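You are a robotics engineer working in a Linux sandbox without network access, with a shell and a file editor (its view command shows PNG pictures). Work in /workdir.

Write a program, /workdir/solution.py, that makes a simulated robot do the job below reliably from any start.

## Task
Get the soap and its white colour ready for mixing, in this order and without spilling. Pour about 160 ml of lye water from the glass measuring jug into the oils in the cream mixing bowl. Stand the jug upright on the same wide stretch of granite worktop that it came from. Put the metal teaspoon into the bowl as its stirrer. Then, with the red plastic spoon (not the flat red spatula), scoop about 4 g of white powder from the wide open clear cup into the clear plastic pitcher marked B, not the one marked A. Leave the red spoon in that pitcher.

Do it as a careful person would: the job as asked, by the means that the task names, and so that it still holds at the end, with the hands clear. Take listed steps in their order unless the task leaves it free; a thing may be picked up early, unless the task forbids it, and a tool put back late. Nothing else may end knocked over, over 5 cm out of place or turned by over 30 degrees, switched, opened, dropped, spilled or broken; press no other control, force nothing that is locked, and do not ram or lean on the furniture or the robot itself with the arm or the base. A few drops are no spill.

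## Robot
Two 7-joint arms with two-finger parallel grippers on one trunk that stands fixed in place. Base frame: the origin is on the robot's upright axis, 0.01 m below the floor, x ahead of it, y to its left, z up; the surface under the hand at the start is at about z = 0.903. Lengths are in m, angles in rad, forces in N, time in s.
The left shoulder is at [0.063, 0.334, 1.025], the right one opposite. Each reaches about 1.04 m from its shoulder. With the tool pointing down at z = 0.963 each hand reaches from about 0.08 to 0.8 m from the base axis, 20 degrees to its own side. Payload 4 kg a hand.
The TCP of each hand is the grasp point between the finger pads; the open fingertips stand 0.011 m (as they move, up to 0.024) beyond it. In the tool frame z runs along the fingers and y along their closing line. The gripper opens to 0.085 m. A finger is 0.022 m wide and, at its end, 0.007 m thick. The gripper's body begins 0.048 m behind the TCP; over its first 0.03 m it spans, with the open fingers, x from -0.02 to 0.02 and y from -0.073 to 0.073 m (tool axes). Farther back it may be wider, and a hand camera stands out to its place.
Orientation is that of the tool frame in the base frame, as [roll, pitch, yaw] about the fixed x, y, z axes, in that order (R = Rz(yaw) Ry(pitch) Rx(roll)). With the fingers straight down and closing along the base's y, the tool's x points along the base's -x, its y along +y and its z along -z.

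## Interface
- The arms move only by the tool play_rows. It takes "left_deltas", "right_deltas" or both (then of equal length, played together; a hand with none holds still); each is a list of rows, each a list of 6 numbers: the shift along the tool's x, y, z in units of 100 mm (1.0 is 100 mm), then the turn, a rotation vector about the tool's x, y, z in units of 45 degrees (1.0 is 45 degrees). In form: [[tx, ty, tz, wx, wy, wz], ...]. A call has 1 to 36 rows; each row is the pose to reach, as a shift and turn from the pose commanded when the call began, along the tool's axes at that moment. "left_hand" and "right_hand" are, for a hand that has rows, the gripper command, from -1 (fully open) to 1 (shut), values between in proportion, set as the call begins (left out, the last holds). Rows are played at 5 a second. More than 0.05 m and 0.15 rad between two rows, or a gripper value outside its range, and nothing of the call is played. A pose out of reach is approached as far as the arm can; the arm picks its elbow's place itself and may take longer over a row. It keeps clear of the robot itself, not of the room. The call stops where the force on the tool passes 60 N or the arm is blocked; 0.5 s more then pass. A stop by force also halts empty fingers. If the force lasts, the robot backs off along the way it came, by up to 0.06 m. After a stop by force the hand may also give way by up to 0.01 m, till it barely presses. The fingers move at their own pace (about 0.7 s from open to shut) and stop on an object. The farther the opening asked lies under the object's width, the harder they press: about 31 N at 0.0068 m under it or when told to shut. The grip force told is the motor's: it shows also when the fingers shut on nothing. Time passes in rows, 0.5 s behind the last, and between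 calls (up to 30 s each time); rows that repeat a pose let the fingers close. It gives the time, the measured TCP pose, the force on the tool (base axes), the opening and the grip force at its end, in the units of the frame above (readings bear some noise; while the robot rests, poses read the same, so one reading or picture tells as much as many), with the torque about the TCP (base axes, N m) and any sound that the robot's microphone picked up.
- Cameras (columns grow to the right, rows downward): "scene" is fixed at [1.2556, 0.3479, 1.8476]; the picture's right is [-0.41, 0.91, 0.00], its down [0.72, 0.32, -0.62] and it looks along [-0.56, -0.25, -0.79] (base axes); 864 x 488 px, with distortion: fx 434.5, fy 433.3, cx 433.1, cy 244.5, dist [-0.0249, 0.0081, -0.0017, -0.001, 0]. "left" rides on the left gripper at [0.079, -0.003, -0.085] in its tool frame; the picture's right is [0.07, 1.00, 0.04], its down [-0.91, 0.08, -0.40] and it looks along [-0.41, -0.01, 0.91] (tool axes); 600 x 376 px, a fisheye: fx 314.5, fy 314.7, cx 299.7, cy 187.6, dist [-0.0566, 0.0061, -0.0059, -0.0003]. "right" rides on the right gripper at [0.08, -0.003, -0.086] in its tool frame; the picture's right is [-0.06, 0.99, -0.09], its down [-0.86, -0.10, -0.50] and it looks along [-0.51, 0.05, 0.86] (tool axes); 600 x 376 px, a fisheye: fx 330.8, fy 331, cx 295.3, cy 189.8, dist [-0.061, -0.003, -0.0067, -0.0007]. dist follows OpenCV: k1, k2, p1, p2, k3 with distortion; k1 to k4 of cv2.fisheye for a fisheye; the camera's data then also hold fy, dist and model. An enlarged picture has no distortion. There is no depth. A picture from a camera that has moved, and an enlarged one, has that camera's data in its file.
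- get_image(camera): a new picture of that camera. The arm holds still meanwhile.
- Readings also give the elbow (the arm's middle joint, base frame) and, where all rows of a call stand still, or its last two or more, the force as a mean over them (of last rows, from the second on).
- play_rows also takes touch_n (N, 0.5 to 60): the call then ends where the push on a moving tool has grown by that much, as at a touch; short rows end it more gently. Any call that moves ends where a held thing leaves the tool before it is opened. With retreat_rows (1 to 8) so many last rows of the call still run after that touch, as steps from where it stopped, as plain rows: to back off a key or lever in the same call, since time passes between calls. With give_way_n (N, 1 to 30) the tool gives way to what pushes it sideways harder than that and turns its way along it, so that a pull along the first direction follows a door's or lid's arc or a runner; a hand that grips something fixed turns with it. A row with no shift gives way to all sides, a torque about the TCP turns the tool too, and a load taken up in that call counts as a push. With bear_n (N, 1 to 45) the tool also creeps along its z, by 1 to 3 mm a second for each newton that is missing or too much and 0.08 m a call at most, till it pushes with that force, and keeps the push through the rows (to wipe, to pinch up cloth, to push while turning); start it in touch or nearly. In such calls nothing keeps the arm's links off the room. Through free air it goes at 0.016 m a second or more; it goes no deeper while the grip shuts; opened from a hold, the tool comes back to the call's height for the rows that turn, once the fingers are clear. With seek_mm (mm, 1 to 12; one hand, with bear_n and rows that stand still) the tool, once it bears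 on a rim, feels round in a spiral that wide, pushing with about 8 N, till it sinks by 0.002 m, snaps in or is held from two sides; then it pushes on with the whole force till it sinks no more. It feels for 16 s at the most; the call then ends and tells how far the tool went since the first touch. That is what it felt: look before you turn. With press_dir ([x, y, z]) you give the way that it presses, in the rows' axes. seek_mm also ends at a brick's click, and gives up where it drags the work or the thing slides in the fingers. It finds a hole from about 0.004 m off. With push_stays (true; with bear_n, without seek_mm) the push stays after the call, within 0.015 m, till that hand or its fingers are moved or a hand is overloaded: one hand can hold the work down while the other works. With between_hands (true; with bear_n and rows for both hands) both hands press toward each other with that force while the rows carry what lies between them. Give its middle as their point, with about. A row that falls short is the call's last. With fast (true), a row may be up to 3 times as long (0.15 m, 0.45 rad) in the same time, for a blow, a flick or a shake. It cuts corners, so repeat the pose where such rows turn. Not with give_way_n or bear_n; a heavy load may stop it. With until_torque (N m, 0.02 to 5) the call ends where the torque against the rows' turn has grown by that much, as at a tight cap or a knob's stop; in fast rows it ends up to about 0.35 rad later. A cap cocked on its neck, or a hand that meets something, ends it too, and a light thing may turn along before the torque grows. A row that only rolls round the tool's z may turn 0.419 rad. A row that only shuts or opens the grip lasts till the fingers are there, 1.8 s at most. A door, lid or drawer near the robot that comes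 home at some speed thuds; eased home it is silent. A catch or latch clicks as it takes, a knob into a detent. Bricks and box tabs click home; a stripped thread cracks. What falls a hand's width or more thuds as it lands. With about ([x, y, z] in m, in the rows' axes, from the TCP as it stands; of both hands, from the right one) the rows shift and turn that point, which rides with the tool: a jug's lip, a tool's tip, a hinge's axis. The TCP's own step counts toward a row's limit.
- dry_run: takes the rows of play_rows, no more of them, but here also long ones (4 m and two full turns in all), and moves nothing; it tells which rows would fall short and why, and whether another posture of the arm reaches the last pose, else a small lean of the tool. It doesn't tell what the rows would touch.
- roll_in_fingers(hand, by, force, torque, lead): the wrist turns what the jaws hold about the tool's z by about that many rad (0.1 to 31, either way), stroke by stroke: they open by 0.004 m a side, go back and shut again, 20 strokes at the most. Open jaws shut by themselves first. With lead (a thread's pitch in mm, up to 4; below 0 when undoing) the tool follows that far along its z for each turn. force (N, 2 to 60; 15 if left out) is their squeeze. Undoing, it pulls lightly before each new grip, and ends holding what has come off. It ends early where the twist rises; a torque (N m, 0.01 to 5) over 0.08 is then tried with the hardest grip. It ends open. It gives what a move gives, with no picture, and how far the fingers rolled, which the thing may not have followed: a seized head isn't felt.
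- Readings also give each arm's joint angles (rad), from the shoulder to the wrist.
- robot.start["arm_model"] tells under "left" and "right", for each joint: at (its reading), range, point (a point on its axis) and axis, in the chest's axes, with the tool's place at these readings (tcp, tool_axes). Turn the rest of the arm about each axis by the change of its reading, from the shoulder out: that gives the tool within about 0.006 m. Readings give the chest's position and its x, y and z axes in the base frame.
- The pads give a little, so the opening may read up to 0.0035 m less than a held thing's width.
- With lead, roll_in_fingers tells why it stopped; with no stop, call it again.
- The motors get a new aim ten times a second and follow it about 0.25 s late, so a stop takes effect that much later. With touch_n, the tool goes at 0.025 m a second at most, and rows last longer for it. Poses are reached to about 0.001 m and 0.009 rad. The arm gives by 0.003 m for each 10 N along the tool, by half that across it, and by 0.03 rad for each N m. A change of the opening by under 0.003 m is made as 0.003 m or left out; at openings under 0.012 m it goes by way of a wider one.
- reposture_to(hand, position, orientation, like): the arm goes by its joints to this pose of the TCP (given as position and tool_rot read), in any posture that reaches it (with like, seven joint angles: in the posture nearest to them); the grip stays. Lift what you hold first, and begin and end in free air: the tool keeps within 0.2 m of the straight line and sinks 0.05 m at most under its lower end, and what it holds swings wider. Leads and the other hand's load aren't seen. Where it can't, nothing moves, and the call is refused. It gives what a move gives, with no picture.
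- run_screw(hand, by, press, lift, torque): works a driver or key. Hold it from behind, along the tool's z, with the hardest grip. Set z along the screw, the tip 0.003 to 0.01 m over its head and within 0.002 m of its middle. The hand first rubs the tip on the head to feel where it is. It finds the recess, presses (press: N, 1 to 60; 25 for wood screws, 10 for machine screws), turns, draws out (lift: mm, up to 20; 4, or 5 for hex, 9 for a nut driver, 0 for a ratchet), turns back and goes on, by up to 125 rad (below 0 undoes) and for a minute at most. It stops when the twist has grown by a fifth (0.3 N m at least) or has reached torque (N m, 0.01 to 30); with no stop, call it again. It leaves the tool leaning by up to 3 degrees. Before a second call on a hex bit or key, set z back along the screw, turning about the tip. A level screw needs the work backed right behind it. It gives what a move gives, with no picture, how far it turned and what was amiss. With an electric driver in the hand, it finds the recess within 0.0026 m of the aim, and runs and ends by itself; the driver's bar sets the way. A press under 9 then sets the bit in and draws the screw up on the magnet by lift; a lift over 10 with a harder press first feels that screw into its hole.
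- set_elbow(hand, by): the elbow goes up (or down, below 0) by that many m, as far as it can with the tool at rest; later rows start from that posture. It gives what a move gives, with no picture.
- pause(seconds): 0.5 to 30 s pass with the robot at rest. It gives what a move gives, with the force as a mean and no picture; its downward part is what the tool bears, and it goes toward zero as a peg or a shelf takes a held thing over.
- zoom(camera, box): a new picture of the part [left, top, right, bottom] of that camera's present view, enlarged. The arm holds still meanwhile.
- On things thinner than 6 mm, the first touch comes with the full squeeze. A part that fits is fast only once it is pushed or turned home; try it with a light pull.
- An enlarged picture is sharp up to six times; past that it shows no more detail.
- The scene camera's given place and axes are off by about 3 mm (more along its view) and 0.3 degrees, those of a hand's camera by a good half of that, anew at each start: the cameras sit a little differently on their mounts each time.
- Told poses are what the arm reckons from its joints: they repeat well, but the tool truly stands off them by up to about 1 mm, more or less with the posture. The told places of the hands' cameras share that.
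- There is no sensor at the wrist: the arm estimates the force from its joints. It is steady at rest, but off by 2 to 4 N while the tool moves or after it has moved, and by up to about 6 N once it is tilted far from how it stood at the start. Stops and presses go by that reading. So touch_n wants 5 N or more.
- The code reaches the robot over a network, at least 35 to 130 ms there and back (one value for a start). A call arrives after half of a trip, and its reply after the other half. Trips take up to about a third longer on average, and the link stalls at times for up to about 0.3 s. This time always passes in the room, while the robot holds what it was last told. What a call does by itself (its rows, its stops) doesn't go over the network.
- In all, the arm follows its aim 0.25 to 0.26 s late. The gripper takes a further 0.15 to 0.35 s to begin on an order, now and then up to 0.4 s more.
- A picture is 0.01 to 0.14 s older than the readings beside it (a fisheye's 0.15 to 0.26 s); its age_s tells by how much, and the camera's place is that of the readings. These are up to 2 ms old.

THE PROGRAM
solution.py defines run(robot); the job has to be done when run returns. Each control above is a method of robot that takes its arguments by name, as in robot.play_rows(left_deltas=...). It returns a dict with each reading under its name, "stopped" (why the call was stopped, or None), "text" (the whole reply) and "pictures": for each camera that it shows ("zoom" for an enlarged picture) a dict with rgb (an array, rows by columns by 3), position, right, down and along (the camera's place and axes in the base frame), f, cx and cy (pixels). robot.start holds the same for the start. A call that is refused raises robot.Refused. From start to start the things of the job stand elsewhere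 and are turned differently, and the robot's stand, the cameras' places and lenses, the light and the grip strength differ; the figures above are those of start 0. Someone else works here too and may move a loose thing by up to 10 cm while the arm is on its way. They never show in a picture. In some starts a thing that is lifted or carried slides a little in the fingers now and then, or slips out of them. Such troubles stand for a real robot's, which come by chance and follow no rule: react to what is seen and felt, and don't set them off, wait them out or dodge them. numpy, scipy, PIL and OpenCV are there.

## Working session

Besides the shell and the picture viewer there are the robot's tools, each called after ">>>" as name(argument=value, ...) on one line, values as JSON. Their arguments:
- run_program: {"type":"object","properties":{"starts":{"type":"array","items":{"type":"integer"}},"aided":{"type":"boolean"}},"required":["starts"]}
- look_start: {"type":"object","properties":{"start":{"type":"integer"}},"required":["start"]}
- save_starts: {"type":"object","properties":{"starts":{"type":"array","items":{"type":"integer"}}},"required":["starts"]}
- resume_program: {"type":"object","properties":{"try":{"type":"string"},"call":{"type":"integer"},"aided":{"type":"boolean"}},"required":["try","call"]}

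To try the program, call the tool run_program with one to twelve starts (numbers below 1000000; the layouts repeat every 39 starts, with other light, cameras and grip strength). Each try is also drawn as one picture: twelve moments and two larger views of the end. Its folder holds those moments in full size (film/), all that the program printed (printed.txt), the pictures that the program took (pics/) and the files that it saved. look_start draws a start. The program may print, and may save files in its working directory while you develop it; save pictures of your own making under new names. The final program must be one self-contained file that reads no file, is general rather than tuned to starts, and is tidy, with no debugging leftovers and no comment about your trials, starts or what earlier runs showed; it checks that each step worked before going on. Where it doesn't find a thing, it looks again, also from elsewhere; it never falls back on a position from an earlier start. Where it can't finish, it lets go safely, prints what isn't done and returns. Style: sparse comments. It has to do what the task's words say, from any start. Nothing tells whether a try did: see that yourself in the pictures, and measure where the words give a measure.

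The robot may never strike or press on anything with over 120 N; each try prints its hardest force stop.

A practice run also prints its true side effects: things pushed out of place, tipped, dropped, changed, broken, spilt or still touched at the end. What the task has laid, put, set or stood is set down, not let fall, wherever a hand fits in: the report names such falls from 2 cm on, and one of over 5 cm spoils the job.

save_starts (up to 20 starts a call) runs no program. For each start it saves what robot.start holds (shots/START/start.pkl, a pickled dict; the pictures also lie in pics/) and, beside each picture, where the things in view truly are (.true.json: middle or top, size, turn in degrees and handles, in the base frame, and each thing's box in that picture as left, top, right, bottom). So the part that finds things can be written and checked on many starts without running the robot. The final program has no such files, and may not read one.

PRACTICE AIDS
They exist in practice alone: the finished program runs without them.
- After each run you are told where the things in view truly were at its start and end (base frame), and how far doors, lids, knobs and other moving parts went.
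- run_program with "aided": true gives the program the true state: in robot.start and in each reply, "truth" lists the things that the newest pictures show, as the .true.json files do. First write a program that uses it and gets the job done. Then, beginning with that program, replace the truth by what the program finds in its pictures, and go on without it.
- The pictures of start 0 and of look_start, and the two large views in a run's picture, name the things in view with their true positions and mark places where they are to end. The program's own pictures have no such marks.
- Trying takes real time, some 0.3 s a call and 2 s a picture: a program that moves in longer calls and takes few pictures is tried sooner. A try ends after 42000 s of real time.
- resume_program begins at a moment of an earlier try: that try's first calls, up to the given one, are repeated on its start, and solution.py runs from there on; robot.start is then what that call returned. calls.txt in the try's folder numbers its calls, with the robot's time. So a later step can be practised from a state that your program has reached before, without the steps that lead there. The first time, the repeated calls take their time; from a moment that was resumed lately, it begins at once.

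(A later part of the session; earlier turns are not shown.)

```bash
cd /workdir && cat src/00_base.py src/05_view.py src/06_worktop.py src/07_things.py
```

```text
"""Soap making: pour lye into the oils, add the stirrer, spoon white powder into pitcher B."""
import copy
import itertools
from types import SimpleNamespace as Plan

import cv2
import numpy as np
from scipy import ndimage
from scipy.spatial.transform import Rotation, Slerp

X, Y, Z = np.eye(3)
rad = np.radians


class Trouble(Exception):
    """A step that did not work."""


class Lost(Trouble):
    """A thing that has to be searched for."""


# ---------------------------------------------------------------- geometry

def unit(v):
    v = np.asarray(v, float)
    return v / (np.linalg.norm(v, axis=-1, keepdims=True) + 1e-12)


def heading(yaw):
    return np.array([np.cos(yaw), np.sin(yaw), 0.0])


def heading_circle(count):
    return np.array([heading(2 * np.pi * k / count) for k in range(count)])


def wrap(angle):
    return (angle + np.pi) % (2 * np.pi) - np.pi


def frame(axes, origin):
    pose = np.eye(4)
    pose[:3, :3], pose[:3, 3] = axes, origin
    return pose


def shift(offset):
    return frame(np.eye(3), offset)


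def turn(rotvec, about=(0.0, 0.0, 0.0)):
    axes = Rotation.from_rotvec(rotvec).as_matrix()
    return frame(axes, about - axes @ about)


def placed(origin, yaw=0.0, pitch=0.0, roll=0.0):
    """A pose whose x axis heads along yaw and dips by pitch."""
    return frame(Rotation.from_euler("xyz", [roll, pitch, yaw]).as_matrix(), origin)


def facing(eye, target):
    """A pose at the eye whose z axis points at the target."""
    along = unit(target - eye)
    right = unit(np.cross(along, Z) + 1e-6 * Y)
    return frame(np.array([right, np.cross(along, right), along]).T, eye)


def pinch(point, pitch, side):
    """A tool pose whose fingers head along x and dip by pitch, with the camera ahead (1) or behind (-1)."""
    along = np.array([np.cos(pitch), 0, -np.sin(pitch)])
    return frame(np.array([np.cross(-side * Y, along), -side * Y, along]).T, point)


def inverse(pose):
    return frame(pose[:3, :3].T, -pose[:3, :3].T @ pose[:3, 3])


def apply(pose, points):
    return np.asarray(points, float) @ pose[:3, :3].T + pose[:3, 3]


def yaw_of(pose):
    return np.arctan2(-pose[0, 1], pose[1, 1])


def difference(a, b):
    """Shift and rotation vector from pose a to pose b, in a's axes."""
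    step = inverse(a) @ b
    return step[:3, 3], Rotation.from_matrix(step[:3, :3]).as_rotvec()


def distance(a, b):
    return tuple(np.linalg.norm(part) for part in difference(a, b))


def resample(poses, step=0.04, swing=0.13, count=None, ease=False):
    """Evenly spaced poses along a chain of poses, without the first."""
    poses = np.array(poses)
    turns = Rotation.from_matrix(poses[:, :3, :3])
    spans = np.maximum(np.linalg.norm(np.diff(poses[:, :3, 3], axis=0), axis=1) / step,
                       (turns[:-1].inv() * turns[1:]).magnitude() / swing)
    marks = np.r_[0, np.cumsum(spans + 1e-6)]
    pace = np.convolve(np.ones(count or int(np.ceil(marks[-1]))), np.ones(4 if ease else 1))
    at = np.cumsum(pace) / pace.sum() * marks[-1]
    path = np.tile(np.eye(4), (len(at), 1, 1))
    path[:, :3, :3] = Slerp(marks, turns)(at).as_matrix()
    path[:, :3, 3] = np.transpose([np.interp(at, marks, poses[:, k, 3]) for k in range(3)])
    return path


# ---------------------------------------------------------------- pictures

def blur(image, sigma):
    return cv2.GaussianBlur(image, (0, 0), sigma)


def grey(rgb):
    return rgb @ np.float32([0.3, 0.45, 0.25])


def shrink(mask, pixels):
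    return cv2.erode(mask.astype(np.uint8), np.ones((2 * pixels + 1,) * 2, np.uint8)) > 0


def patches(mask, least):
    """The mask without its small patches."""
    labels = ndimage.label(mask)[0]
    return mask & (np.bincount(labels.ravel()) >= least)[labels]


def within(pixels, low, high):
    return cv2.inRange(pixels, tuple(map(float, low)), tuple(map(float, high)))


def summit(values):
    """Where an array peaks, to a fraction of an index."""
    index = np.array(np.unravel_index(np.argmax(values), values.shape))
    place = index.astype(float)
    for axis, step in enumerate(np.eye(values.ndim, dtype=int)):
        if 0 < index[axis] < values.shape[axis] - 1:
            a, b, c = (values[tuple(index + k * step)] for k in (-1, 0, 1))
            place[axis] += 0.5 * (a - c) / (a - 2 * b + c - 1e-9)
    return place


class Picture:
    """A picture with its lens."""

    def __init__(self, data):
        self.rgb = np.ascontiguousarray(data["rgb"])
        self.size = np.array(self.rgb.shape[1::-1])
        axes = np.array([data["right"], data["down"], data["along"]], float).T
        self.pose = frame(Rotation.from_matrix(axes).as_matrix(), data["position"])
        self.focal = np.float32([data["f"], data.get("fy") or data["f"]])
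        self.middle = np.float32([data["cx"], data["cy"]])
        self.dist = None if data.get("dist") is None else [float(k) for k in data["dist"]]
        self.fisheye = data.get("model") == "fisheye"

    def project(self, rays):
        x, y, z = np.moveaxis(np.float32(rays) @ np.float32(self.pose[:3, :3]), -1, 0)
        k = self.dist
        if self.fisheye:
            r = np.sqrt(x * x + y * y) + 1e-9
            angle = np.minimum(np.arctan2(r, z), 1.3)
            s = angle * angle
            scale = np.where(angle > 1.1, 10, angle * (1 + s * (k[0] + s * (k[1] + s * (k[2] + s * k[3]))))) / r
            x, y = x * scale, y * scale
        else:
            x, y = x / np.maximum(z, 1e-4), y / np.maximum(z, 1e-4)
            if k is not None:
                s = np.minimum(x * x + y * y, 2.5)
                scale = 1 + s * (k[0] + s * (k[1] + s * k[4]))
                x, y = (x * scale + 2 * k[2] * x * y + k[3] * (s + 2 * x * x),
                        y * scale + k[2] * (s + 2 * y * y) + 2 * k[3] * x * y)
        return np.stack([x, y], axis=-1) * self.focal + self.middle

    def colours(self, pixels):
        return np.float32(cv2.remap(self.rgb, pixels, None, cv2.INTER_LINEAR, borderMode=cv2.BORDER_REPLICATE))


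class View:
    """What a camera saw from one place: a whole picture and enlarged parts of it."""

    def __init__(self, camera, data, mounts):
        self.camera, self.mounts = camera, mounts
        self.whole = Picture(data)
        self.parts = []
        self.error = np.zeros(6)
        self.clear = np.ones(self.whole.rgb.shape[:2], np.uint8)

    @property
    def pose(self):
        error = self.mounts[self.camera] + self.error
        return self.whole.pose @ shift(error[:3]) @ turn(error[3:])

    @property
    def eye(self):
        return self.pose[:3, 3]

    def rays(self, points):
        pose = self.pose
        return np.float32(points - pose[:3, 3]) @ np.float32(pose[:3, :3] @ self.whole.pose[:3, :3].T)

    def project(self, points):
        return self.whole.project(self.rays(points))

    def add(self, part):
        """Takes in an enlarged part, matched to the exposure of the whole."""
        fine = np.float32(np.dstack(np.meshgrid(*np.linspace(0, part.size - 1, 40).T)))
        rays = np.dstack([(fine - part.middle) / part.focal, np.ones((40, 40))]) @ part.pose[:3, :3].T
        pixels = self.whole.project(rays)
        gain = np.median((self.whole.colours(pixels) + 1) / (part.colours(fine) + 1), axis=(0, 1))
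        self.parts.append(((pixels.min(axis=(0, 1)), pixels.max(axis=(0, 1))), gain, part))

    def hide(self, centres, radii):
        """Marks what balls of the robot cover."""
        circle = heading_circle(16)[:, :2]
        for ray, radius in zip(centres - self.eye, radii):
            length = np.linalg.norm(ray)
            if length > radius + 0.005 and ray @ self.whole.pose[:3, 2] > 0.25 * length:
                across = np.linalg.svd(ray[None])[2][1:] * radius / np.sqrt(1 - (radius / length) ** 2)
                outline = self.whole.project(ray + circle @ across).clip(-2000, 2000)
                cv2.fillPoly(self.clear, [np.int32(outline)], 0)

    def without(self, things):
        """This view with what the things cover left out."""
        view = copy.copy(self)
        view.clear = self.clear.copy()
        for thing in things:
            outline = np.int32(self.project(thing.hull()).clip(-2000, 2000))
            cv2.fillConvexPoly(view.clear, cv2.convexHull(outline), 0)
        return view

    def sample(self, points, sharp=True):
        """Colours at a grid of points, and their detail in pixels a mm (zero where they weren't seen)."""
        rays = self.rays(points)
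        pixels = self.whole.project(rays)
        seen = cv2.remap(self.clear, pixels, None, cv2.INTER_NEAREST) > 0
        rgb, focal = self.whole.colours(pixels), np.full(seen.shape, self.whole.focal[0])
        for box, gain, part in self.parts if sharp else ():
            left, top, width, height = cv2.boundingRect(within(pixels, *box))
            if width:
                window = np.s_[top:top + height, left:left + width]
                fine = part.project(rays[window])
                inside = within(fine, (0, 0), part.size - 1) > 0
                np.copyto(rgb[window], part.colours(fine) * gain, where=inside[..., None])
                focal[window][inside] = part.focal[0]
        return rgb, seen * focal / np.sqrt(np.einsum("ijk,ijk->ij", rays, rays)) / 1000


def around(point, half):
    return np.subtract(point[:2], half), np.add(point[:2], half)


class Grid:
    """Square cells over a level rectangle; rows run along x and columns along y."""

    def __init__(self, low, high, cell):
        self.low, self.cell = np.array(low[:2], float), cell
        self.xy = np.stack(np.meshgrid(*(np.arange(low[i], high[i], cell) for i in (0, 1)), indexing="ij"), axis=-1)
        self.shape = self.xy.shape[:2]

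    def at(self, z):
        return np.dstack([self.xy, np.broadcast_to(z, self.shape)])


# ---------------------------------------------------------------- the worktop

AREA = (0.1, -0.66), (0.94, 0.56)


def ridges(rgb, fine=0.7, coarse=3.0):
    """The fine pattern of a picture, with even contrast."""
    light = np.log(grey(rgb) + 25)
    pattern = blur(light, fine) - blur(light, coarse)
    return pattern / np.sqrt(blur(pattern ** 2, 2 * coarse) + 0.03 ** 2)


def grain(view, points, fine=0.8, coarse=3.0, sharp=True):
    rgb, detail = view.sample(points, sharp)
    return ridges(rgb, fine, coarse) * shrink(detail > 0, 1)


def calibrate(views):
    """Finds the worktop's height, and corrects the cameras' places so that its pattern agrees in all views."""
    grid = Grid(*AREA, 0.004)
    heights = np.arange(0.84, 0.97, 0.003)
    top = max(heights, key=lambda z: (sum(grain(view, grid.at(z), sharp=False) for view in views) ** 2).sum())

    cameras = list(views[0].mounts)
    spread = np.concatenate([[0.01]] + [np.repeat([0.0015, 0.003], 3) * (1 + (c == "scene")) for c in cameras]
                            + [np.repeat([0.0005, 0.001], 3)] * len(views))

    def effects(k, point):
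        ray, axes = point - views[k].eye, views[k].pose[:3, :3]
        slope = ray[:2, None] / ray[2]
        row = np.zeros((2, len(spread)))
        row[:, :1] = slope
        for slot in (cameras.index(views[k].camera), len(cameras) + k):
            row[:, 1 + 6 * slot:7 + 6 * slot] = np.c_[np.eye(2), -slope] @ np.c_[axes, np.cross(axes.T, ray).T]
        return row * spread

    grid, half, reach = Grid(*AREA, 0.0015), 18, 11
    points = grid.at(top)
    patterns = [grain(view, points, 1.0, 5.0) for view in views]
    rows, offsets = [], []
    for i in range(half + reach, grid.shape[0] - half - reach, 2 * half):
        for j in range(half + reach, grid.shape[1] - half - reach, 2 * half):
            wide = [p[i - half - reach:i + half + reach, j - half - reach:j + half + reach] for p in patterns]
            near = sorted((k for k in range(len(views)) if wide[k].all()),
                          key=lambda k: np.linalg.norm(views[k].eye - points[i, j]))
            for k in near[1:]:
                match = cv2.matchTemplate(wide[k], wide[near[0]][reach:-reach, reach:-reach], cv2.TM_CCOEFF_NORMED)
                if match.max() > 0.75:
                    rows.append(effects(near[0], points[i, j]) - effects(k, points[i, j]))
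                    offsets.append((summit(match) - reach) * grid.cell)
    if len(rows) < 30:
        raise Trouble("the worktop was not found")
    rows, offsets = np.vstack(rows), np.concatenate(offsets)
    errors = np.zeros(len(spread))
    for tolerance in np.geomspace(0.01, 0.0004, 10):
        weights = 1 / (1 + ((rows @ errors - offsets) / tolerance) ** 2) ** 2 / 0.0004 ** 2
        errors = np.linalg.solve(rows.T * weights @ rows + np.eye(len(spread)), rows.T * weights @ offsets)
    errors *= spread
    for error, target in zip(errors[1:].reshape(-1, 6), list(views[0].mounts.values()) + [v.error for v in views]):
        target += error
    return top + errors[0]


# ---------------------------------------------------------------- finding things

def redness(rgb):
    """From -1 for what is not red to 1 for what is."""
    return np.clip(((rgb[..., 0] - np.maximum(rgb[..., 1], rgb[..., 2])) / (rgb[..., 0] + 20) - 0.375) * 8, -1, 1)


def red_depth(rgb):
    """About 1 within what is red, and ever less away from it."""
    red = np.uint8(redness(rgb) > -0.5)
    inside, outside = (cv2.distanceTransform(mask, cv2.DIST_L2, 5) for mask in (red, 1 - red))
    return blur(1 / (1 + outside / 4) + np.minimum(inside, 2) / 20, 0.7)


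def edges(rgb):
    """The way that sharp edges run on the granite, as the cosine and sine of twice their normal's angle."""
    light = np.log(rgb + 15)
    light -= blur(light, 2.0)
    dx, dy = (cv2.Scharr(light, -1, *order, scale=1 / 32) for order in ((0, 1), (1, 0)))
    xx, yy, xy = (blur(grey(product), 0.6) for product in (dx * dx, dy * dy, dx * dy))
    dark = np.float32(grey(rgb) < 0.45 * np.percentile(grey(rgb[::4, ::4]), 70))
    plain = shrink(redness(rgb) < 0, 3) * np.clip(2.5 - 5 * cv2.blur(dark, (41, 41)), 0, 1)
    return np.dstack([xx - yy, 2 * xy]) * (plain / (xx + yy + 0.03 ** 2))[..., None]


class Stack:
    """A feature of several views, each laid on a plane; it can be read at any point as the mean over the views."""

    def __init__(self, views, feature, grid, planes):
        self.grid, self.layers = grid, []
        for view, plane in zip(views, planes):
            rgb, detail = view.sample(apply(plane, grid.at(0)))
            weight = cv2.erode(np.minimum(detail, 1.3) ** 2, None)[..., None]
            eye = apply(inverse(plane), view.eye)
            x, y = eye[:2] - grid.low
            lens = np.array([[0, -eye[2], y], [-eye[2], 0, x], [0, 0, grid.cell]]) @ (shift(-eye) @ inverse(plane))[:3]
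            self.layers.append((lens, np.dstack([np.atleast_3d(feature(rgb)) * weight, weight])))

    def at(self, points):
        points = np.float32(points)
        total = sum(cv2.remap(layer, cv2.perspectiveTransform(points, lens), None, cv2.INTER_LINEAR)
                    for lens, layer in self.layers)
        return total[..., :-1] / (total[..., -1:] + 0.4)


class Shape:
    """What a thing looks like. Each part lists marks: x, y, z in mm, a weight and the angle of the outline's normal."""

    def __init__(self, name, feature, parts, least, wall=None, knobs=(), balls=()):
        self.name, self.feature, self.least, self.wall, self.knobs = name, feature, least, wall, knobs
        self.balls = np.reshape(balls, (-1, 4))
        self.turns = 1 if wall else 100
        marks = np.vstack(parts)
        self.points, self.normals = marks[:, :3] / 1000, marks[:, 4]
        self.part = np.repeat(np.arange(len(parts)), [len(part) for part in parts])
        self.weight = marks[:, 3] / np.bincount(self.part, np.abs(marks[:, 3]))[self.part]
        self.reach = np.linalg.norm(self.points[:, :2], axis=1).max()
        self.height = self.points[:, 2].mean()

    def weights(self, yaws):
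        angles = 2 * (self.normals + np.asarray(yaws)[..., None])
        channels = [np.cos(angles), np.sin(angles)] if self.feature is edges else [np.ones_like(angles)]
        return np.float32(np.stack(channels, axis=-1) * self.weight[:, None])

    def candidates(self, stack, top, scale, count):
        """The places (x, y, yaw) in the stack's area that look most like the thing."""
        grid = Grid(stack.grid.low, stack.grid.xy[-1, -1], 0.001 if self.turns == 1 else 0.002)
        spacing = 0.001 if self.turns == 1 else 0.005
        levels, level = np.unique(np.round(self.points[:, 2] * scale / spacing), return_inverse=True)
        rim = int(self.reach * scale / grid.cell) + 2
        planes = [np.pad(np.moveaxis(stack.at(grid.at(top + k * spacing)), 2, 0), [(0, 0), (rim, rim), (rim, rim)])
                  for k in levels]
        best, best_yaw = np.full((2, *grid.shape), -9, np.float32)
        for yaw in np.arange(self.turns) * 2 * np.pi / self.turns:
            sums = np.zeros((self.part[-1] + 1, *grid.shape), np.float32)
            cells = np.round(apply(turn(yaw * Z), self.points * scale)[:, :2] / grid.cell).astype(int) + rim
            for (i, j), part, k, weights in zip(cells, self.part, level, self.weights(yaw)):
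                for plane, weight in zip(planes[k], weights):
                    sums[part] += weight * plane[i:i + grid.shape[0], j:j + grid.shape[1]]
            score = sums.mean(axis=0) + sums.min(axis=0)
            best_yaw[score > best] = yaw
            best = np.maximum(best, score)
        peaks = best == cv2.dilate(best, np.ones((21, 21), np.uint8))
        return np.c_[grid.xy[peaks], best_yaw[peaks]][np.argsort(-best[peaks])[:count]]

    def scores(self, stack, poses, scale):
        """How well the thing fits at each of the poses."""
        points = (self.points * np.reshape(scale, (-1, 1, 1))) @ poses[:, :3, :3].transpose(0, 2, 1) + poses[:, None, :3, 3]
        marks = (stack.at(points) * self.weights(np.arctan2(poses[:, 1, 0], poses[:, 0, 0]))).sum(axis=2)
        sums = marks @ np.eye(self.part[-1] + 1)[self.part]
        return (sums.mean(axis=1) + sums.min(axis=1)) / 2

    def fit(self, stack, trial, loose):
        """The best fit near a trial: x, y, yaw, z and scale, of which the last two change only if loose."""
        steps = np.array(np.meshgrid(*[[0, -1, 1]] * 3, *[[0, -1, 1] if loose else [0]] * 2)).reshape(5, -1).T
        sweep = np.outer(rad(np.arange(0, 360, 2)), np.eye(5)[2])
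        for size in (1, 1, 1, 0.6, 0.6, 0.3, 0.3, 0.15, 0.07):
            trials = trial + steps * size * [0.0012, 0.0012, 0 if self.wall and not self.knobs else 0.02, 0.001, 0.01]
            if size >= 0.6 and self.knobs:
                trials = np.vstack([trials, trial + sweep])
            poses = np.array([placed((x, y, z), yaw) for x, y, yaw, z, _ in trials])
            scores = self.scores(stack, poses, trials[:, 4])
            trial = trials[np.argmax(scores)]
        return Thing(self, poses[np.argmax(scores)], trial[4], scores.max())

    def find(self, views, top, scale, area=AREA, loose=False):
        """Everything in the area that may be this thing, the likeliest first."""
        plane = shift((top + self.height * scale) * Z)
        stack = Stack(views, self.feature, Grid(*area, 0.001), [plane] * len(views))
        things = [self.fit(stack, np.r_[place, top, size], loose)
                  for size in scale * np.array([0.93, 0.965, 1, 1.035, 1.07] if loose else [1])
                  for place in self.candidates(stack, top, size, 2 if loose else 6)]
        return sorted((thing for thing in things if thing.score > self.least), key=lambda thing: -thing.score)

    def in_hand(self, views, thing, tool):
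        """The thing as it sits in the fingers, where it may have slid and turned between the pads."""
        planes = [facing(thing.middle, view.eye) for view in views]
        stack = Stack(views, self.feature, Grid(*around((0, 0), 0.17), 0.001), planes)

        def best(moves, pose):
            poses = tool @ moves @ inverse(tool) @ pose
            drift = np.linalg.norm((poses - thing.pose)[:, :3] @ np.c_[self.points, np.ones(len(self.points))].T, axis=1)
            scores = self.scores(stack, poses, thing.scale) - 5 * drift.mean(axis=1)
            return poses[np.argmax(scores)], scores.max()

        slides = np.array([shift((x, 0, z)) for x, z in itertools.product(np.arange(-0.02, 0.021, 0.002), repeat=2)])
        pose, score = best(np.vstack([slides @ turn(angle * Y) for angle in rad(np.arange(-24, 25, 1.5))]), thing.pose)
        for size in (1, 1, 0.5, 0.5, 0.25):
            steps = np.array(list(itertools.product((0, -size, size), repeat=3)))
            slides = np.array([shift(step * 0.001) for step in steps])
            pose, score = best(np.vstack([slides @ turn(step * 0.01) for step in steps]), pose)
        return Thing(thing.shape, pose, thing.scale, score)


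class Thing:
    """A thing where it was found; its frame stands on the worktop, with x towards its spout or its tip."""

    def __init__(self, shape, pose, scale, score):
        self.shape, self.pose, self.scale, self.score = shape, pose, scale, score

    @property
    def foot(self):
        return self.pose[:3, 3]

    @property
    def middle(self):
        return self.point(0, 0, self.shape.height)

    def point(self, x, y, z):
        return apply(self.pose, np.array([x, y, z]) * self.scale)

    def same(self, other):
        offset, angle = distance(self.pose, other.pose)
        return offset < (0.004 if self.shape.wall else 0.007) and angle < rad(6)

    def hull(self):
        if not self.shape.wall:
            return apply(self.pose, self.shape.points * self.scale)
        foot, rim, height, skin = np.array(self.shape.wall) * self.scale
        return self.foot + np.vstack([heading_circle(24) * (foot + skin), heading_circle(24) * (rim + skin) + height * Z])

    def load(self, grasp):
        """Balls that cover the thing, in the frame of a tool that holds it."""
        return np.c_[apply(inverse(grasp), self.shape.balls[:, :3] * self.scale), self.shape.balls[:, 3]]

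    def gap(self, points):
        """How far the points are from the wall, the handle and the spout."""
        foot, rim, height, skin = np.array(self.shape.wall) * self.scale
        x, y, z = np.moveaxis(apply(inverse(self.pose), points), -1, 0)
        out = np.hypot(x, y) - foot
        share = np.clip((out * (rim - foot) + z * height) / ((rim - foot) ** 2 + height ** 2), 0, 1)
        knobs = [np.sqrt((x - a) ** 2 + y ** 2 + (z - c) ** 2) - radius for a, c, radius in self.shape.knobs]
        return np.min([np.hypot(out - share * (rim - foot), z - share * height) - skin] + knobs, axis=0)


def rings(*circles, spout=(0.0, 1.0)):
    """Three parts of level circles (z, radius, weight); a spout (length, width in degrees) bulges out of them."""
    angles = rad(np.arange(-180, 180, 3))
    bulge = spout[0] * np.exp(-(angles / rad(spout[1])) ** 2)
    marks = np.stack([np.c_[(radius + bulge) * np.cos(angles), (radius + bulge) * np.sin(angles),
                            np.tile([z, weight], (len(angles), 1)), angles] for z, radius, weight in circles], axis=1)
    return [part.reshape(-1, 5) for part in np.split(marks, 3)]


def flanks(x, half_width, z, weight=1.0):
    """Marks on both sides of something that lies along x."""
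    normals = np.arctan2(1, -np.gradient(half_width, x))
    return np.vstack([np.column_stack(np.broadcast_arrays(x, side * half_width, z, weight, side * normals))
                      for side in (-1, 1)])


def oval(middle, half_length, half_width, z, weight=1.0):
    normals = np.arange(32) * np.pi / 16
    x, y = (unit(heading_circle(32)[:, :2] * [half_length, half_width]) * [half_length, half_width]).T
    return np.column_stack(np.broadcast_arrays(middle + x, y, z, weight, normals))


def teaspoon_parts():
    def handle(x):
        half_width = np.interp(x, [-64, -40, 15], [4.7, 4.2, 2.2])
        z = np.interp(x, [-48, -30, 0, 12], [1.3, 3.7, 10, 11.5])
        return np.vstack([flanks(x, half_width, z), flanks(x, half_width + 6, z, -1)[::2]])

    return [handle(np.linspace(-64, -24, 12)), handle(np.linspace(-20, 18, 12)), oval(46, 22, 13.8, 9.5)]


def spoon_parts():
    x = np.linspace(-93, 50, 12)
    half_width, z = np.interp(x, [-93, 50], [5.6, 3.2]), np.interp(x, [-93, 50], [3.5, 8])
    ends = np.array([(-100, 0, 3, -3, 0), (-95, 0, 3, 3, 0)])
    return [np.vstack([flanks(x, half_width - 1.5, z), flanks(x, half_width + 2.5, z, -1), ends]),
            np.vstack([oval(76, 19, 12, 9), oval(76, 23, 16, 9, -1)])]


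def spoon_body():
    x = np.linspace(-60, 50, 16)
    keel = [(along, 0, z, 2, 0) for along, z in ((64, 3), (70, 1.5), (76, 1), (82, 1.5), (88, 3))]
    return [flanks(x, np.interp(x, [-93, 50], [4.8, 2.4]), np.interp(x, [-93, 50], [2, 7.5])),
            np.vstack([oval(76, 19.8, 12.8, 8.5), keel])]


BOWL = Shape("mixing bowl", ridges, rings((120, 103.5, -1), (120, 107.5, 1), (120, 113.5, 1), (120, 118, -1)), 0.25,
             wall=(0.085, 0.11, 0.116, 0.008))
JUG = Shape("glass jug", ridges, rings((103.5, 56.9, 1), spout=(10.8, 17.3)), 0.6, wall=(0.043, 0.057, 0.102, 0.003),
            knobs=[(0.06, 0.096, 0.011), (-0.075, 0.092, 0.012)] + [(-0.1, z, 0.013) for z in (0.04, 0.06, 0.082)],
            balls=[(0, 0, 0.08, 0.062), (-0.09, 0, 0.07, 0.03)] + [(x, y, 0.03, 0.02) for x, y, _ in heading_circle(5) * 0.03])
PITCHER = Shape("pitcher B", ridges, rings((137.2, 60, 1), spout=(17.4, 13)), 0.6, wall=(0.046, 0.06, 0.137, 0.002),
                knobs=[(0.068, 0.128, 0.011), (-0.075, 0.125, 0.012)] + [(-0.094, z, 0.014) for z in (0.07, 0.095, 0.12)])
CUP = Shape("powder cup", ridges, rings((0, 34, 0.6), (25, 40.3, 0.5), (63, 43.2, 1), (63, 46, -0.6)), 0.22,
            wall=(0.037, 0.042, 0.076, 0.003))
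TEASPOON = Shape("teaspoon", edges, teaspoon_parts(), 0.1, balls=[(x, 0, 0.007, 0.01) for x in (-0.06, 0.02, 0.055)])
SPOON = Shape("red spoon", redness, spoon_parts(), 0.35, balls=[(x, 0, 0.007, 0.01) for x in np.linspace(-0.085, 0.085, 6)])
HELD_SPOON = Shape("red spoon", red_depth, spoon_body(), 0.6)

LETTERS = {"A": [(8, 34), (26, 6), (33, 33), (30, 22), (12, 25)],
           "B": [(8, 9), (17, 6), (27, 5), (32, 9), (27, 15), (19, 18), (28, 19), (33, 26), (25, 31), (12, 33), (16, 9)]}


def letter_on(pitcher, views):
    """Reads the label under a pitcher's rim."""
    heights = np.arange(0.132, 0.094, -0.0005)[:, None, None]
    outward = np.array([heading(yaw_of(pitcher.pose) + angle) for angle in rad(np.arange(115, 160, 0.5))])
    points = pitcher.foot + ((0.0464 + 0.1 * heights) * outward + heights * Z) * pitcher.scale
    label = np.zeros(points.shape[:2], np.float32)
    for view in views:
        rgb, detail = view.sample(points)
        label += np.log(grey(rgb) + 15) * np.min(detail * np.abs((unit(points - view.eye) * outward).sum(axis=2))) ** 2
    likeness = {None: 0.68}
    for letter, stroke in LETTERS.items():
        pattern = cv2.polylines(np.ones((38, 42), np.float32), [np.int32(stroke)], False, 0, 5)
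        likeness[letter] = cv2.matchTemplate(label, blur(pattern, 1.5), cv2.TM_CCOEFF_NORMED).max()
    return max(likeness, key=likeness.get)
```

```bash
cd /workdir && cat src/08_world.py src/09_amounts.py src/10_arm.py
```

```text
# ---------------------------------------------------------------- obstacles

ROOM = Grid((0.0, -0.78), (1.115, 0.8), 0.003)
TALLEST = 0.26


def backdrops(views, top):
    """Where each view shows bare granite (another view has the same pattern there), the black hob, and wood."""
    points = ROOM.at(top)
    lights, slopes, seen = [], [], []
    for view in views:
        rgb, detail = view.sample(points, sharp=False)
        rays = np.float32(points - view.eye)
        lights.append(np.log(blur(rgb, 1.0) + 25))
        slopes.append(rays[..., :2] / rays[..., 2:])
        seen.append(shrink(detail > 0.15, 2))
    grains = [np.tanh(np.dstack(np.gradient(grey(light))) / 0.05) for light in lights]
    likeness = np.zeros((len(views), *ROOM.shape), np.float32)
    for a, b in itertools.combinations(range(len(views)), 2):
        parallax = slopes[a] - slopes[b]
        length = np.linalg.norm(parallax, axis=2) + 1e-6
        p, q = (np.einsum("ijk,ijk->ij", grains[k], parallax) / length for k in (a, b))
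        p, q = p - blur(p, 3), q - blur(q, 3)
        match = 2 * blur(p * q, 3) / (blur(p * p + q * q, 3) + 0.004) * (seen[a] & seen[b] & (length > 0.25))
        likeness[[a, b]] = np.maximum(likeness[[a, b]], match)
    masks = []
    for light, layer, known in zip(lights, likeness, seen):
        sure = shrink(layer > 0.75, 3)
        known = known & (sure.sum() > 200)
        light = light - (np.median(light[sure], axis=0) if known.any() else 0)
        tint, shade = np.ptp(light, axis=2), grey(light)
        smooth = patches((cv2.dilate(np.abs(cv2.Laplacian(shade, -1)), None) < 0.008) & (shade > 0), 100)
        plain = known & (tint < 0.15) & shrink(~smooth, 5)
        black = cv2.medianBlur(np.uint8(known & (shade < -0.6) & (tint < 0.25)), 15)
        red, green = (light[..., :2] - light[..., 2:]).transpose(2, 0, 1)
        tan = known & (green > 0.15) & (red > 1.2 * green) & (red < np.minimum(2 * green, 0.65))
        masks.append([shrink(ndimage.binary_propagation(sure & plain, mask=(layer > 0.6) & plain), 1),
                      patches(shrink(black, 2), 2500), patches(tan, 700)])
    return np.swapaxes(masks, 0, 1)


def carve(views, top, things):
    """Heights of what stands on the worktop besides the things: space is free where a camera saw through it."""
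    granite, hob, wood = backdrops(views, top)
    slab = np.uint8(patches(granite.any(axis=0), 3000))
    cv2.fillConvexPoly(slab, np.int32(cv2.boxPoints(cv2.minAreaRect(cv2.findNonZero(slab)))), 1)
    bare = granite | (hob & (hob.sum(axis=0) > 1) & (slab > 0))
    feet = np.uint8(shrink(slab, 6) & ~bare.any(axis=0))
    for thing in things:
        outline = cv2.convexHull(np.int32((thing.hull()[:, 1::-1] - ROOM.low[::-1]) / ROOM.cell))
        cv2.fillConvexPoly(feet, outline, 0)
        cv2.polylines(feet, [outline], True, 0, 11)
    feet = ndimage.binary_opening(feet, iterations=4)
    standing = ndimage.binary_propagation(feet & shrink(slab, 17), mask=feet)
    heights = np.zeros(ROOM.shape, np.float32)
    for z in np.arange(0, TALLEST, 0.005):
        for view, mask in zip(views, bare | wood if z > 0.095 else bare):
            spread = (view.eye[2] - top) / (view.eye[2] - top - z)
            under = (view.eye[:2] - ROOM.low)[::-1] / ROOM.cell
            standing &= cv2.warpAffine(np.uint8(mask), np.c_[np.eye(2) * spread, under * (1 - spread)],
                                       ROOM.shape[::-1], flags=cv2.WARP_INVERSE_MAP | cv2.INTER_NEAREST) == 0
        heights[standing] = z + 0.005
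    return cv2.morphologyEx(heights, cv2.MORPH_CLOSE, np.ones((5, 5), np.uint8))


class World:
    """What the arms have to keep clear of: the worktop, the things of the job and all other things."""

    def __init__(self):
        self.top, self.things = 0.92, {}
        self.furnish(np.float32(ROOM.xy[..., 0] > 0.1) * TALLEST)

    def furnish(self, heights):
        self.heights, self.share = heights, None
        self.measure(1.0)

    def measure(self, share):
        """Distances to the other things, taken at a share of the heights that they may have."""
        if share != self.share:
            coarse = cv2.dilate(self.heights, None)[::3, ::3, None] * share
            self.field = np.float32(ndimage.distance_transform_edt(np.arange(50) * 0.009 >= coarse) - 0.5) * 0.009
            self.share = share

    def clearance(self, centres, radii, skip=(), trust=1.0):
        """Gaps of balls; those to what is exactly known count trust times over."""
        cells = np.moveaxis(centres - [*ROOM.low, self.top], -1, 0) / 0.009
        others = ndimage.map_coordinates(self.field, cells, order=1, mode="nearest")
        known = [centres[..., 2] - self.top]
        known += [thing.gap(centres) for shape, thing in self.things.items() if shape.wall and shape not in skip]
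        return np.minimum(others - radii, (np.min(known, axis=0) - radii) * trust)


# ---------------------------------------------------------------- amounts

def lye_in(jug, views):
    """Millilitres in the jug, from the height of the dark bluish edge that the lye makes on its far wall."""
    heights = np.arange(0.012, 0.085, 0.00025)
    radii = (0.0407 + 0.148 * heights)[:, None, None]
    evidence = np.zeros(len(heights))
    for view in views:
        away = jug.foot - view.eye
        arc = np.array([heading(np.arctan2(away[1], away[0]) + angle) for angle in rad(np.arange(-60, 60))])
        rgb, detail = view.sample(jug.foot + (radii * arc + heights[:, None, None] * Z) * jug.scale)
        tone = np.log(blur(rgb, 2.0) + 15) @ np.float32([2.5, -1, -1])
        sharpness = np.minimum(detail * np.linalg.norm(unit(away)[:2]), 1.5)
        evidence += np.median(np.gradient(tone, axis=0) * sharpness, axis=1)
    if evidence.max() < 0.005:
        raise Trouble("the level of the lye was not seen")
    marks = [0.006, 0.0131, 0.0216, 0.036, 0.0503, 0.0624, 0.0744, 0.086]
    return np.interp(heights[np.argmax(evidence)], marks, [0, 50, 100, 200, 300, 400, 500, 600]) * jug.scale ** 3


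def powder_on(spoon, empty, side, above):
    """Grams on the spoon."""
    grid = Grid((-0.02, -0.013), (0.02, 0.013), 0.0004)
    inside = ((grid.xy / (0.0185, 0.0115)) ** 2).sum(axis=2) < 1
    rgb, _ = above.sample(apply(spoon.pose, (grid.at(0.009) + 0.076 * X) * spoon.scale))
    covered = np.mean(redness(rgb)[inside] < -0.5)
    return 5.2 * covered ** 1.35
# ---------------------------------------------------------------- arms

class Chain:
    """Kinematics of one arm; every method takes a batch of postures or poses."""

    def __init__(self, model, chest):
        self.low, self.high = np.array(model["range"]).T
        back, points, axes = chest, [], []
        for point, axis, angle in zip(model["point"], model["axis"], model["at"]):
            points.append(apply(back, point))
            axes.append(back[:3, :3] @ unit(axis))
            back = back @ turn(-angle * unit(axis), np.array(point))
        self.points, self.axes = np.array(points), np.array(axes)
        tool_axes = Rotation.from_matrix(np.array(model["tool_axes"]).T).as_matrix()
        self.tool = back @ frame(tool_axes, model["tcp"])
        self.shoulder = self.points[1]
        self.skews = np.array([np.cross(np.eye(3), axis) for axis in self.axes])

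    def forward(self, q):
        """Tool poses, joint points and joint axes."""
        pose = np.tile(np.eye(4), (len(q), 1, 1))
        points, axes = np.empty((2, len(q), 7, 3))
        sin, cos = np.sin(q)[..., None, None], np.cos(q)[..., None, None]
        step = pose.copy()
        for j, (point, axis, skew) in enumerate(zip(self.points, self.axes, self.skews)):
            points[:, j] = pose[:, :3, :3] @ point + pose[:, :3, 3]
            axes[:, j] = pose[:, :3, :3] @ axis
            step[:, :3, :3] = np.eye(3) + sin[:, j] * skew + (1 - cos[:, j]) * (skew @ skew)
            step[:, :3, 3] = point - step[:, :3, :3] @ point
            pose = pose @ step
        return pose @ self.tool, points, axes

    def solve(self, q, goals, rounds=3):
        """The postures nearest to q that reach the goals, and by how much they miss."""
        for i in range(rounds + 1):
            poses, points, axes = self.forward(q)
            twist = Rotation.from_matrix(goals[:, :3, :3] @ poses[:, :3, :3].transpose(0, 2, 1)).as_rotvec()
            error = np.hstack([goals[:, :3, 3] - poses[:, :3, 3], 0.3 * twist])
            if i == rounds:
                return q, np.linalg.norm(error, axis=1)
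            jac = np.concatenate([np.cross(axes, poses[:, None, :3, 3] - points), 0.3 * axes], axis=2)
            step = jac @ np.linalg.solve(jac.transpose(0, 2, 1) @ jac + 2e-4 * np.eye(6), error[..., None])
            q = q + np.clip(step[..., 0], -0.4, 0.4)

    def postures(self, goals, swivel, flip):
        """Postures for the goals with the elbow swung out of the upright plane by swivel."""
        upper, fore = np.diff(self.points[[1, 3, 5], 2])
        reach = goals[:, :3, 3] - goals[:, :3, 2] * (self.tool[2, 3] - self.points[5, 2]) - self.shoulder
        length = np.clip(np.linalg.norm(reach, axis=1), upper - fore + 1e-3, upper + fore - 1e-4)
        along = unit(reach)
        up = unit(Z - along * along[:, 2:])
        up = up * np.cos(swivel)[:, None] + np.cross(along, up) * np.sin(swivel)[:, None]
        lift = np.arccos((upper ** 2 + length ** 2 - fore ** 2) / (2 * upper * length))[:, None]
        bend = np.arccos((length ** 2 - upper ** 2 - fore ** 2) / (2 * upper * fore))
        link, hinge = along * np.cos(lift) + up * np.sin(lift), np.cross(up, along)
        base = np.stack([np.cross(hinge, link), hinge, link], axis=2)

        def angles(m, sign):
            return np.stack([np.arctan2(sign * m[:, 1, 2], sign * m[:, 0, 2]),
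                             sign * np.arccos(np.clip(m[:, 2, 2], -1, 1)),
                             np.arctan2(sign * m[:, 2, 1], -sign * m[:, 2, 0])], axis=1)

        elbow = base @ Rotation.from_rotvec(bend[:, None] * Y).as_matrix()
        wrist = elbow.transpose(0, 2, 1) @ goals[:, :3, :3] @ self.tool[:3, :3].T
        q = np.column_stack([angles(base, np.where(base[:, 2, 0] > 0, -1, 1)), bend, angles(wrist, flip)])
        return self.solve(q * np.sign(self.axes.sum(axis=1)), goals)

    def slack(self, q):
        """How far the postures keep from joint ends and from the stretched arm."""
        room = np.minimum(q - self.low, self.high - q)
        room[..., 3] = np.minimum(room[..., 3], q[..., 3] - 0.25)
        return room.min(axis=-1)


def hand_balls(opening):
    """Balls (x, y, z, radius in the tool frame) that cover the wrist, the gripper and its camera."""
    balls = [(0, 0, z, 0.047) for z in (-0.31, -0.25, -0.19, -0.135)]
    balls += [(0, 0, -0.088, 0.04), (0.08, 0, -0.097, 0.032), (-0.05, 0, -0.1, 0.03)]
    for side in (-1, 1):
        balls += [(0.056, side * 0.025, -0.17, 0.03), (0, side * 0.045, -0.068, 0.026),
                  (0, side * (opening / 2 + 0.015), -0.028, 0.02), (0, side * (opening / 2 + 0.003), 0.007, 0.014)]
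    return np.array(balls)


def gaps(centres, radii, others, other_radii):
    """Smallest gap between two sets of balls, for each of a batch."""
    squares = ((centres ** 2).sum(-1)[..., None] + (others ** 2).sum(-1)[..., None, :]
               - 2 * centres @ np.swapaxes(others, -1, -2))
    return (np.sqrt(np.maximum(squares, 0)) - radii[:, None] - other_radii).min(axis=(-1, -2))


class Arm:
    """One arm with its gripper and camera."""

    def __init__(self, link, side):
        self.link, self.side, self.world = link, side, link.world
        start = link.state
        chest = frame(np.array(start["chest axes"]).T, start["chest position"])
        self.chain = Chain(start["arm_model"][side], chest)
        self.camera = inverse(self.pose) @ Picture(start["pictures"][side]).pose
        self.mirror = np.array([1, np.sign(self.chain.shoulder[1]), 1])
        self.other = self.thing = self.grasp = None
        self.random = np.random.default_rng(0)
        mast = [(0, 0, z, 0.04) for z in np.arange(0.9, 1.75, 0.05)]
        feet = [(*self.chain.shoulder * [1, y, 1] - z * Z, 0.06) for y in (-1, 1) for z in (0, 0.06, 0.12)]
        self.trunk = np.array(mast + feet)

    @property
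    def pose(self):
        roll, pitch, yaw = self.link.state[self.side + "_tool_rot"]
        return placed(self.link.state[self.side + "_position"], yaw, pitch, roll)

    @property
    def joints(self):
        return np.array(self.link.state[self.side + "_joint angles"])

    @property
    def opening(self):
        return self.link.state[self.side + "_opening"]

    @property
    def load(self):
        return self.thing.load(self.grasp) if self.thing else np.zeros((0, 4))

    @property
    def held(self):
        return Thing(self.thing.shape, self.pose @ inverse(self.grasp), self.thing.scale, self.thing.score)

    def rows(self, poses):
        here = self.pose
        steps = [difference(here, pose) for pose in poses]
        return {self.side + "_deltas": [np.r_[d * 10, w / rad(45)].tolist() for d, w in steps]}

    def follow(self, poses, step=0.03, swing=0.11, ease=False, **options):
        """Moves through the poses; gives the reason if it was stopped."""
        path = resample([self.pose] + list(poses), step, swing, ease=ease)
        for part in np.array_split(np.arange(len(path)), -(-len(path) // 36)):
            stopped = self.link.call("play_rows", **self.rows([path[i] for i in part]), **options)["stopped"]
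            if stopped:
                return stopped
            if np.any(np.array(distance(self.pose, path[part[-1]])) > [0.012, 0.08]):
                raise Trouble(f"the {self.side} arm fell short")
        return None

    def move(self, poses, **options):
        stopped = self.follow(poses, **options)
        if stopped:
            raise Trouble(f"the {self.side} arm was stopped: {stopped}")

    def carry(self, poses, **options):
        """Moves the held thing through the poses."""
        self.move([pose @ self.grasp for pose in poses], **options)
        self.check_hold()

    def check_hold(self):
        if self.thing and not 0.0015 < self.opening < 0.02:
            name, self.thing = self.thing.shape.name, None
            raise Trouble(f"the {name} is not in the {self.side} hand")

    def take(self, thing, grasp):
        self.grip(0)
        self.thing, self.grasp = thing, grasp
        self.check_hold()

    def release(self, opening, back):
        self.grip(opening)
        self.thing = None
        self.move([self.pose @ shift(-back * Z)], step=0.012)

    def grip(self, opening):
        command = float(np.clip(1 - 2 * opening / 0.085, -1, 1))
        self.link.call("play_rows", **{self.side + "_deltas": [[0.0] * 6] * 6, self.side + "_hand": command})

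    def assume(self, q, pose=None):
        """Goes to a posture by the joints."""
        if pose is None:
            pose = self.chain.forward(q[None])[0][0]
        orientation = Rotation.from_matrix(pose[:3, :3]).as_euler("xyz")
        return self.link.call("reposture_to", hand=self.side, position=pose[:3, 3].tolist(),
                              orientation=orientation.tolist(), like=q.tolist())["stopped"]

    def balls(self, q, opening=None, load=None):
        """Centres and radii of balls that cover the arm: five on the upper arm, four on the forearm, then the rest."""
        poses, points, _ = self.chain.forward(q)
        hand = np.concatenate([np.broadcast_to(part, (len(q), *part.shape[-2:])) for part in
                               (hand_balls(opening or self.opening), self.load if load is None else load)], axis=1)
        upper, fore = np.linspace(0.2, 1, 5)[:, None], np.linspace(0.2, 0.8, 4)[:, None]
        centres = np.concatenate([points[:, 1:2] * (1 - upper) + points[:, 3:4] * upper,
                                  points[:, 3:4] * (1 - fore) + points[:, 5:6] * fore,
                                  hand[..., :3] @ poses[:, :3, :3].transpose(0, 2, 1) + poses[:, None, :3, 3]], axis=1)
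        return centres, np.r_[[0.058] * 5, [0.052] * 4, hand[0, :, 3]]

    def room(self, q, opening=None, load=None, skip=(), trust=1, alone=False):
        """Clearance of the postures from the things around and from the robot itself."""
        centres, radii = self.balls(q, opening, load)
        room = self.world.clearance(centres[:, 3:], radii[3:], skip, trust).min(axis=1)
        own = np.minimum(gaps(centres[:, 3:], radii[3:], self.trunk[:, :3], self.trunk[:, 3]),
                         gaps(centres[:, 11:], radii[11:], centres[:, :4], radii[:4]))
        if not alone:
            own = np.minimum(own, gaps(centres, radii, *self.other.balls(self.other.joints[None])) - 0.01)
        return np.minimum(room, own - 0.01)

    def rate(self, routes, loads, steps=24, here=False, **body):
        """For each chain of tool poses: its merit (below 0 if it can't be done) and the posture to begin it in."""
        paths = np.array([[route[0], *resample(route, count=steps)] if len(route) > 1 else route for route in routes])
        if here:
            index, swivel = np.arange(len(paths)), np.zeros(len(paths))
            first = np.tile(self.joints, (len(paths), 1))
        else:
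            index, swivel, flip = np.reshape(np.meshgrid(range(len(paths)), [-0.6, 0, 0.6], [1, -1]), (3, -1))
            index = index.astype(int)
            first = self.chain.postures(paths[index, 0], swivel, flip)[0]
        q, live = first.copy(), np.arange(len(first))
        slack, room = np.full(len(q), 0.4), np.full(len(q), 0.04)
        for goals in paths.transpose(1, 0, 2, 3):
            if len(live):
                q[live], miss = self.chain.solve(q[live], goals[index[live]])
                slack[live] = np.minimum(slack[live], np.where(miss < 0.003, self.chain.slack(q[live]), -1))
                live = live[slack[live] > 0.03]
            if len(live):
                room[live] = np.minimum(room[live], self.room(q[live], load=loads[index[live]], **body))
                live = live[room[live] > 0]
        score = np.sqrt(slack[live] / 0.4) * np.sqrt(room[live] / 0.04) * (1 - 0.25 * np.abs(swivel[live]))
        score *= 1 - 0.015 * np.abs(first[live] - self.joints).sum(axis=1)
        merit, postures = np.full(len(paths), -1.0), np.zeros((len(paths), 7))
        for k in np.argsort(score):
            merit[index[live[k]]], postures[index[live[k]]] = score[k], first[live[k]]
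        return merit, postures

    def withdraw(self):
        """Backs out of a tight place, step by step the way that gains the most room."""
        if self.opening < 0.0015 or (self.opening < 0.012 and not self.thing):
            self.thing = None
            self.grip(0.028)
        for _ in range(6):
            if self.room(self.joints[None])[0] > 0.02:
                return
            poses = np.array([shift(0.03 * unit(Z - share * (Z + self.pose[:3, 2]))) @ self.pose for share in (1, 0.5, 0)])
            q, miss = self.chain.solve(np.tile(self.joints, (3, 1)), poses)
            room = np.where((miss < 0.002) & (self.chain.slack(q) > 0.02), self.room(q), -1)
            if room.max() == -1:
                return
            self.follow([poses[np.argmax(room)]], step=0.015)

    def way_to(self, goal):
        """Postures that lead to the goal through free space (two random trees that grow together)."""
        start = self.joints
        ends = np.minimum(self.room(np.array([start, goal])) - 0.004, 0.03)

        def free_until(a, b):
            line = np.linspace(a, b, int(np.abs(b - a).max() / 0.04) + 2)
            need = np.minimum(ends[0] + 0.1 * np.abs(line - start).max(axis=1),
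                              ends[1] + 0.1 * np.abs(line - goal).max(axis=1))
            blocked = np.flatnonzero(self.room(line) < np.minimum(need, 0.03))
            return (line[max(blocked[0] - 2, 0)], False) if len(blocked) else (b, True)

        def grow(tree, target):
            branch = min(tree, key=lambda path: np.abs(path[-1] - target).sum())
            reached, done = free_until(branch[-1], target)
            tree.append(branch + [reached])
            return done

        trees = [[start]], [[goal]]
        for i in range(600):
            if i:
                middle = start + (goal - start) * self.random.choice([0, 0.5, 1])
                target = middle + self.random.normal(0, min(0.3 + 0.01 * i, 1.0), 7)
                grow(trees[i % 2], np.clip(target, self.chain.low + 0.25, self.chain.high - 0.1))
            if grow(trees[1 - i % 2], trees[i % 2][-1][-1]):
                path = trees[0][-1] + trees[1][-1][-2::-1]
                way, k = [start], 0
                while k < len(path) - 1:
                    k = next(j for j in range(len(path) - 1, k, -1) if j == k + 1 or free_until(path[k], path[j])[1])
                    way.append(path[k])
                return way
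        raise Trouble(f"the {self.side} arm finds no free way")

    def travel(self, goal, pose=None):
        """Takes the arm to a posture, in short legs so that it keeps to the planned way."""
        way = self.way_to(goal)
        legs = [q for a, b in zip(way, way[1:])
                for q in np.linspace(a, b, int(np.max(np.abs(b - a) / [0.8, 0.8, 0.8, 0.8, 1, 1, 2])) + 2)[1:]]
        for q in legs:
            stopped = self.assume(q, pose if q is legs[-1] else None)
            if stopped:
                raise Trouble(f"the {self.side} arm did not get through: {stopped}")
        self.check_hold()


def ranked(plans, **options):
    """The plans that can be done, best first, each with its merit and its first posture."""
    for arm in {plan.arm for plan in plans}:
        own = [plan for plan in plans if plan.arm is arm]
        loads = np.array([getattr(plan, "load", arm.load) for plan in own])
        for plan, merit, posture in zip(own, *arm.rate([plan.route for plan in own], loads, **options)):
            plan.merit, plan.posture = merit * getattr(plan, "weight", 1), posture
    return sorted((plan for plan in plans if plan.merit > 0), key=lambda plan: -plan.merit)


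def choose(world, aim, planner):
    """The planner's best plan. Heights are overrated where little was seen, so they are cut if nothing else helps."""
    for share in (1.0, 0.8, 0.6):
        world.measure(share)
        plans = planner()
        if plans:
            return plans[0]
    raise Trouble(f"there is no way to {aim}")


def begin(plan):
    plan.arm.travel(plan.posture, plan.route[0])


class Link:
    """The robot, with its newest readings."""

    def __init__(self, robot):
        self.robot = robot
        self.state = dict(robot.start)
        self.mounts = {camera: np.zeros(6) for camera in ("left", "right", "scene")}
        self.world = World()
        self.left, self.right = self.arms = Arm(self, "left"), Arm(self, "right")
        self.left.other, self.right.other = self.right, self.left

    def call(self, name, **arguments):
        try:
            reply = getattr(self.robot, name)(**arguments)
        except self.robot.Refused as refusal:
            raise Trouble(f"{name} was refused: {refusal}")
        self.state.update(reply)
        return reply

    def view(self, camera, data=None):
        view = View(camera, data or self.call("get_image", camera=camera)["pictures"][camera], self.mounts)
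        for arm in self.arms:
            centres, radii = arm.balls(arm.joints[None], load=np.zeros((0, 4)))
            view.hide(centres[0], radii)
        return view

    def zoom(self, view, box):
        box = [int(edge) for edge in np.clip(box, 0, np.tile(view.whole.size, 2))]
        if min(box[2] - box[0], box[3] - box[1]) > 20:
            view.add(Picture(self.call("zoom", camera=view.camera, box=box)["pictures"]["zoom"]))
```

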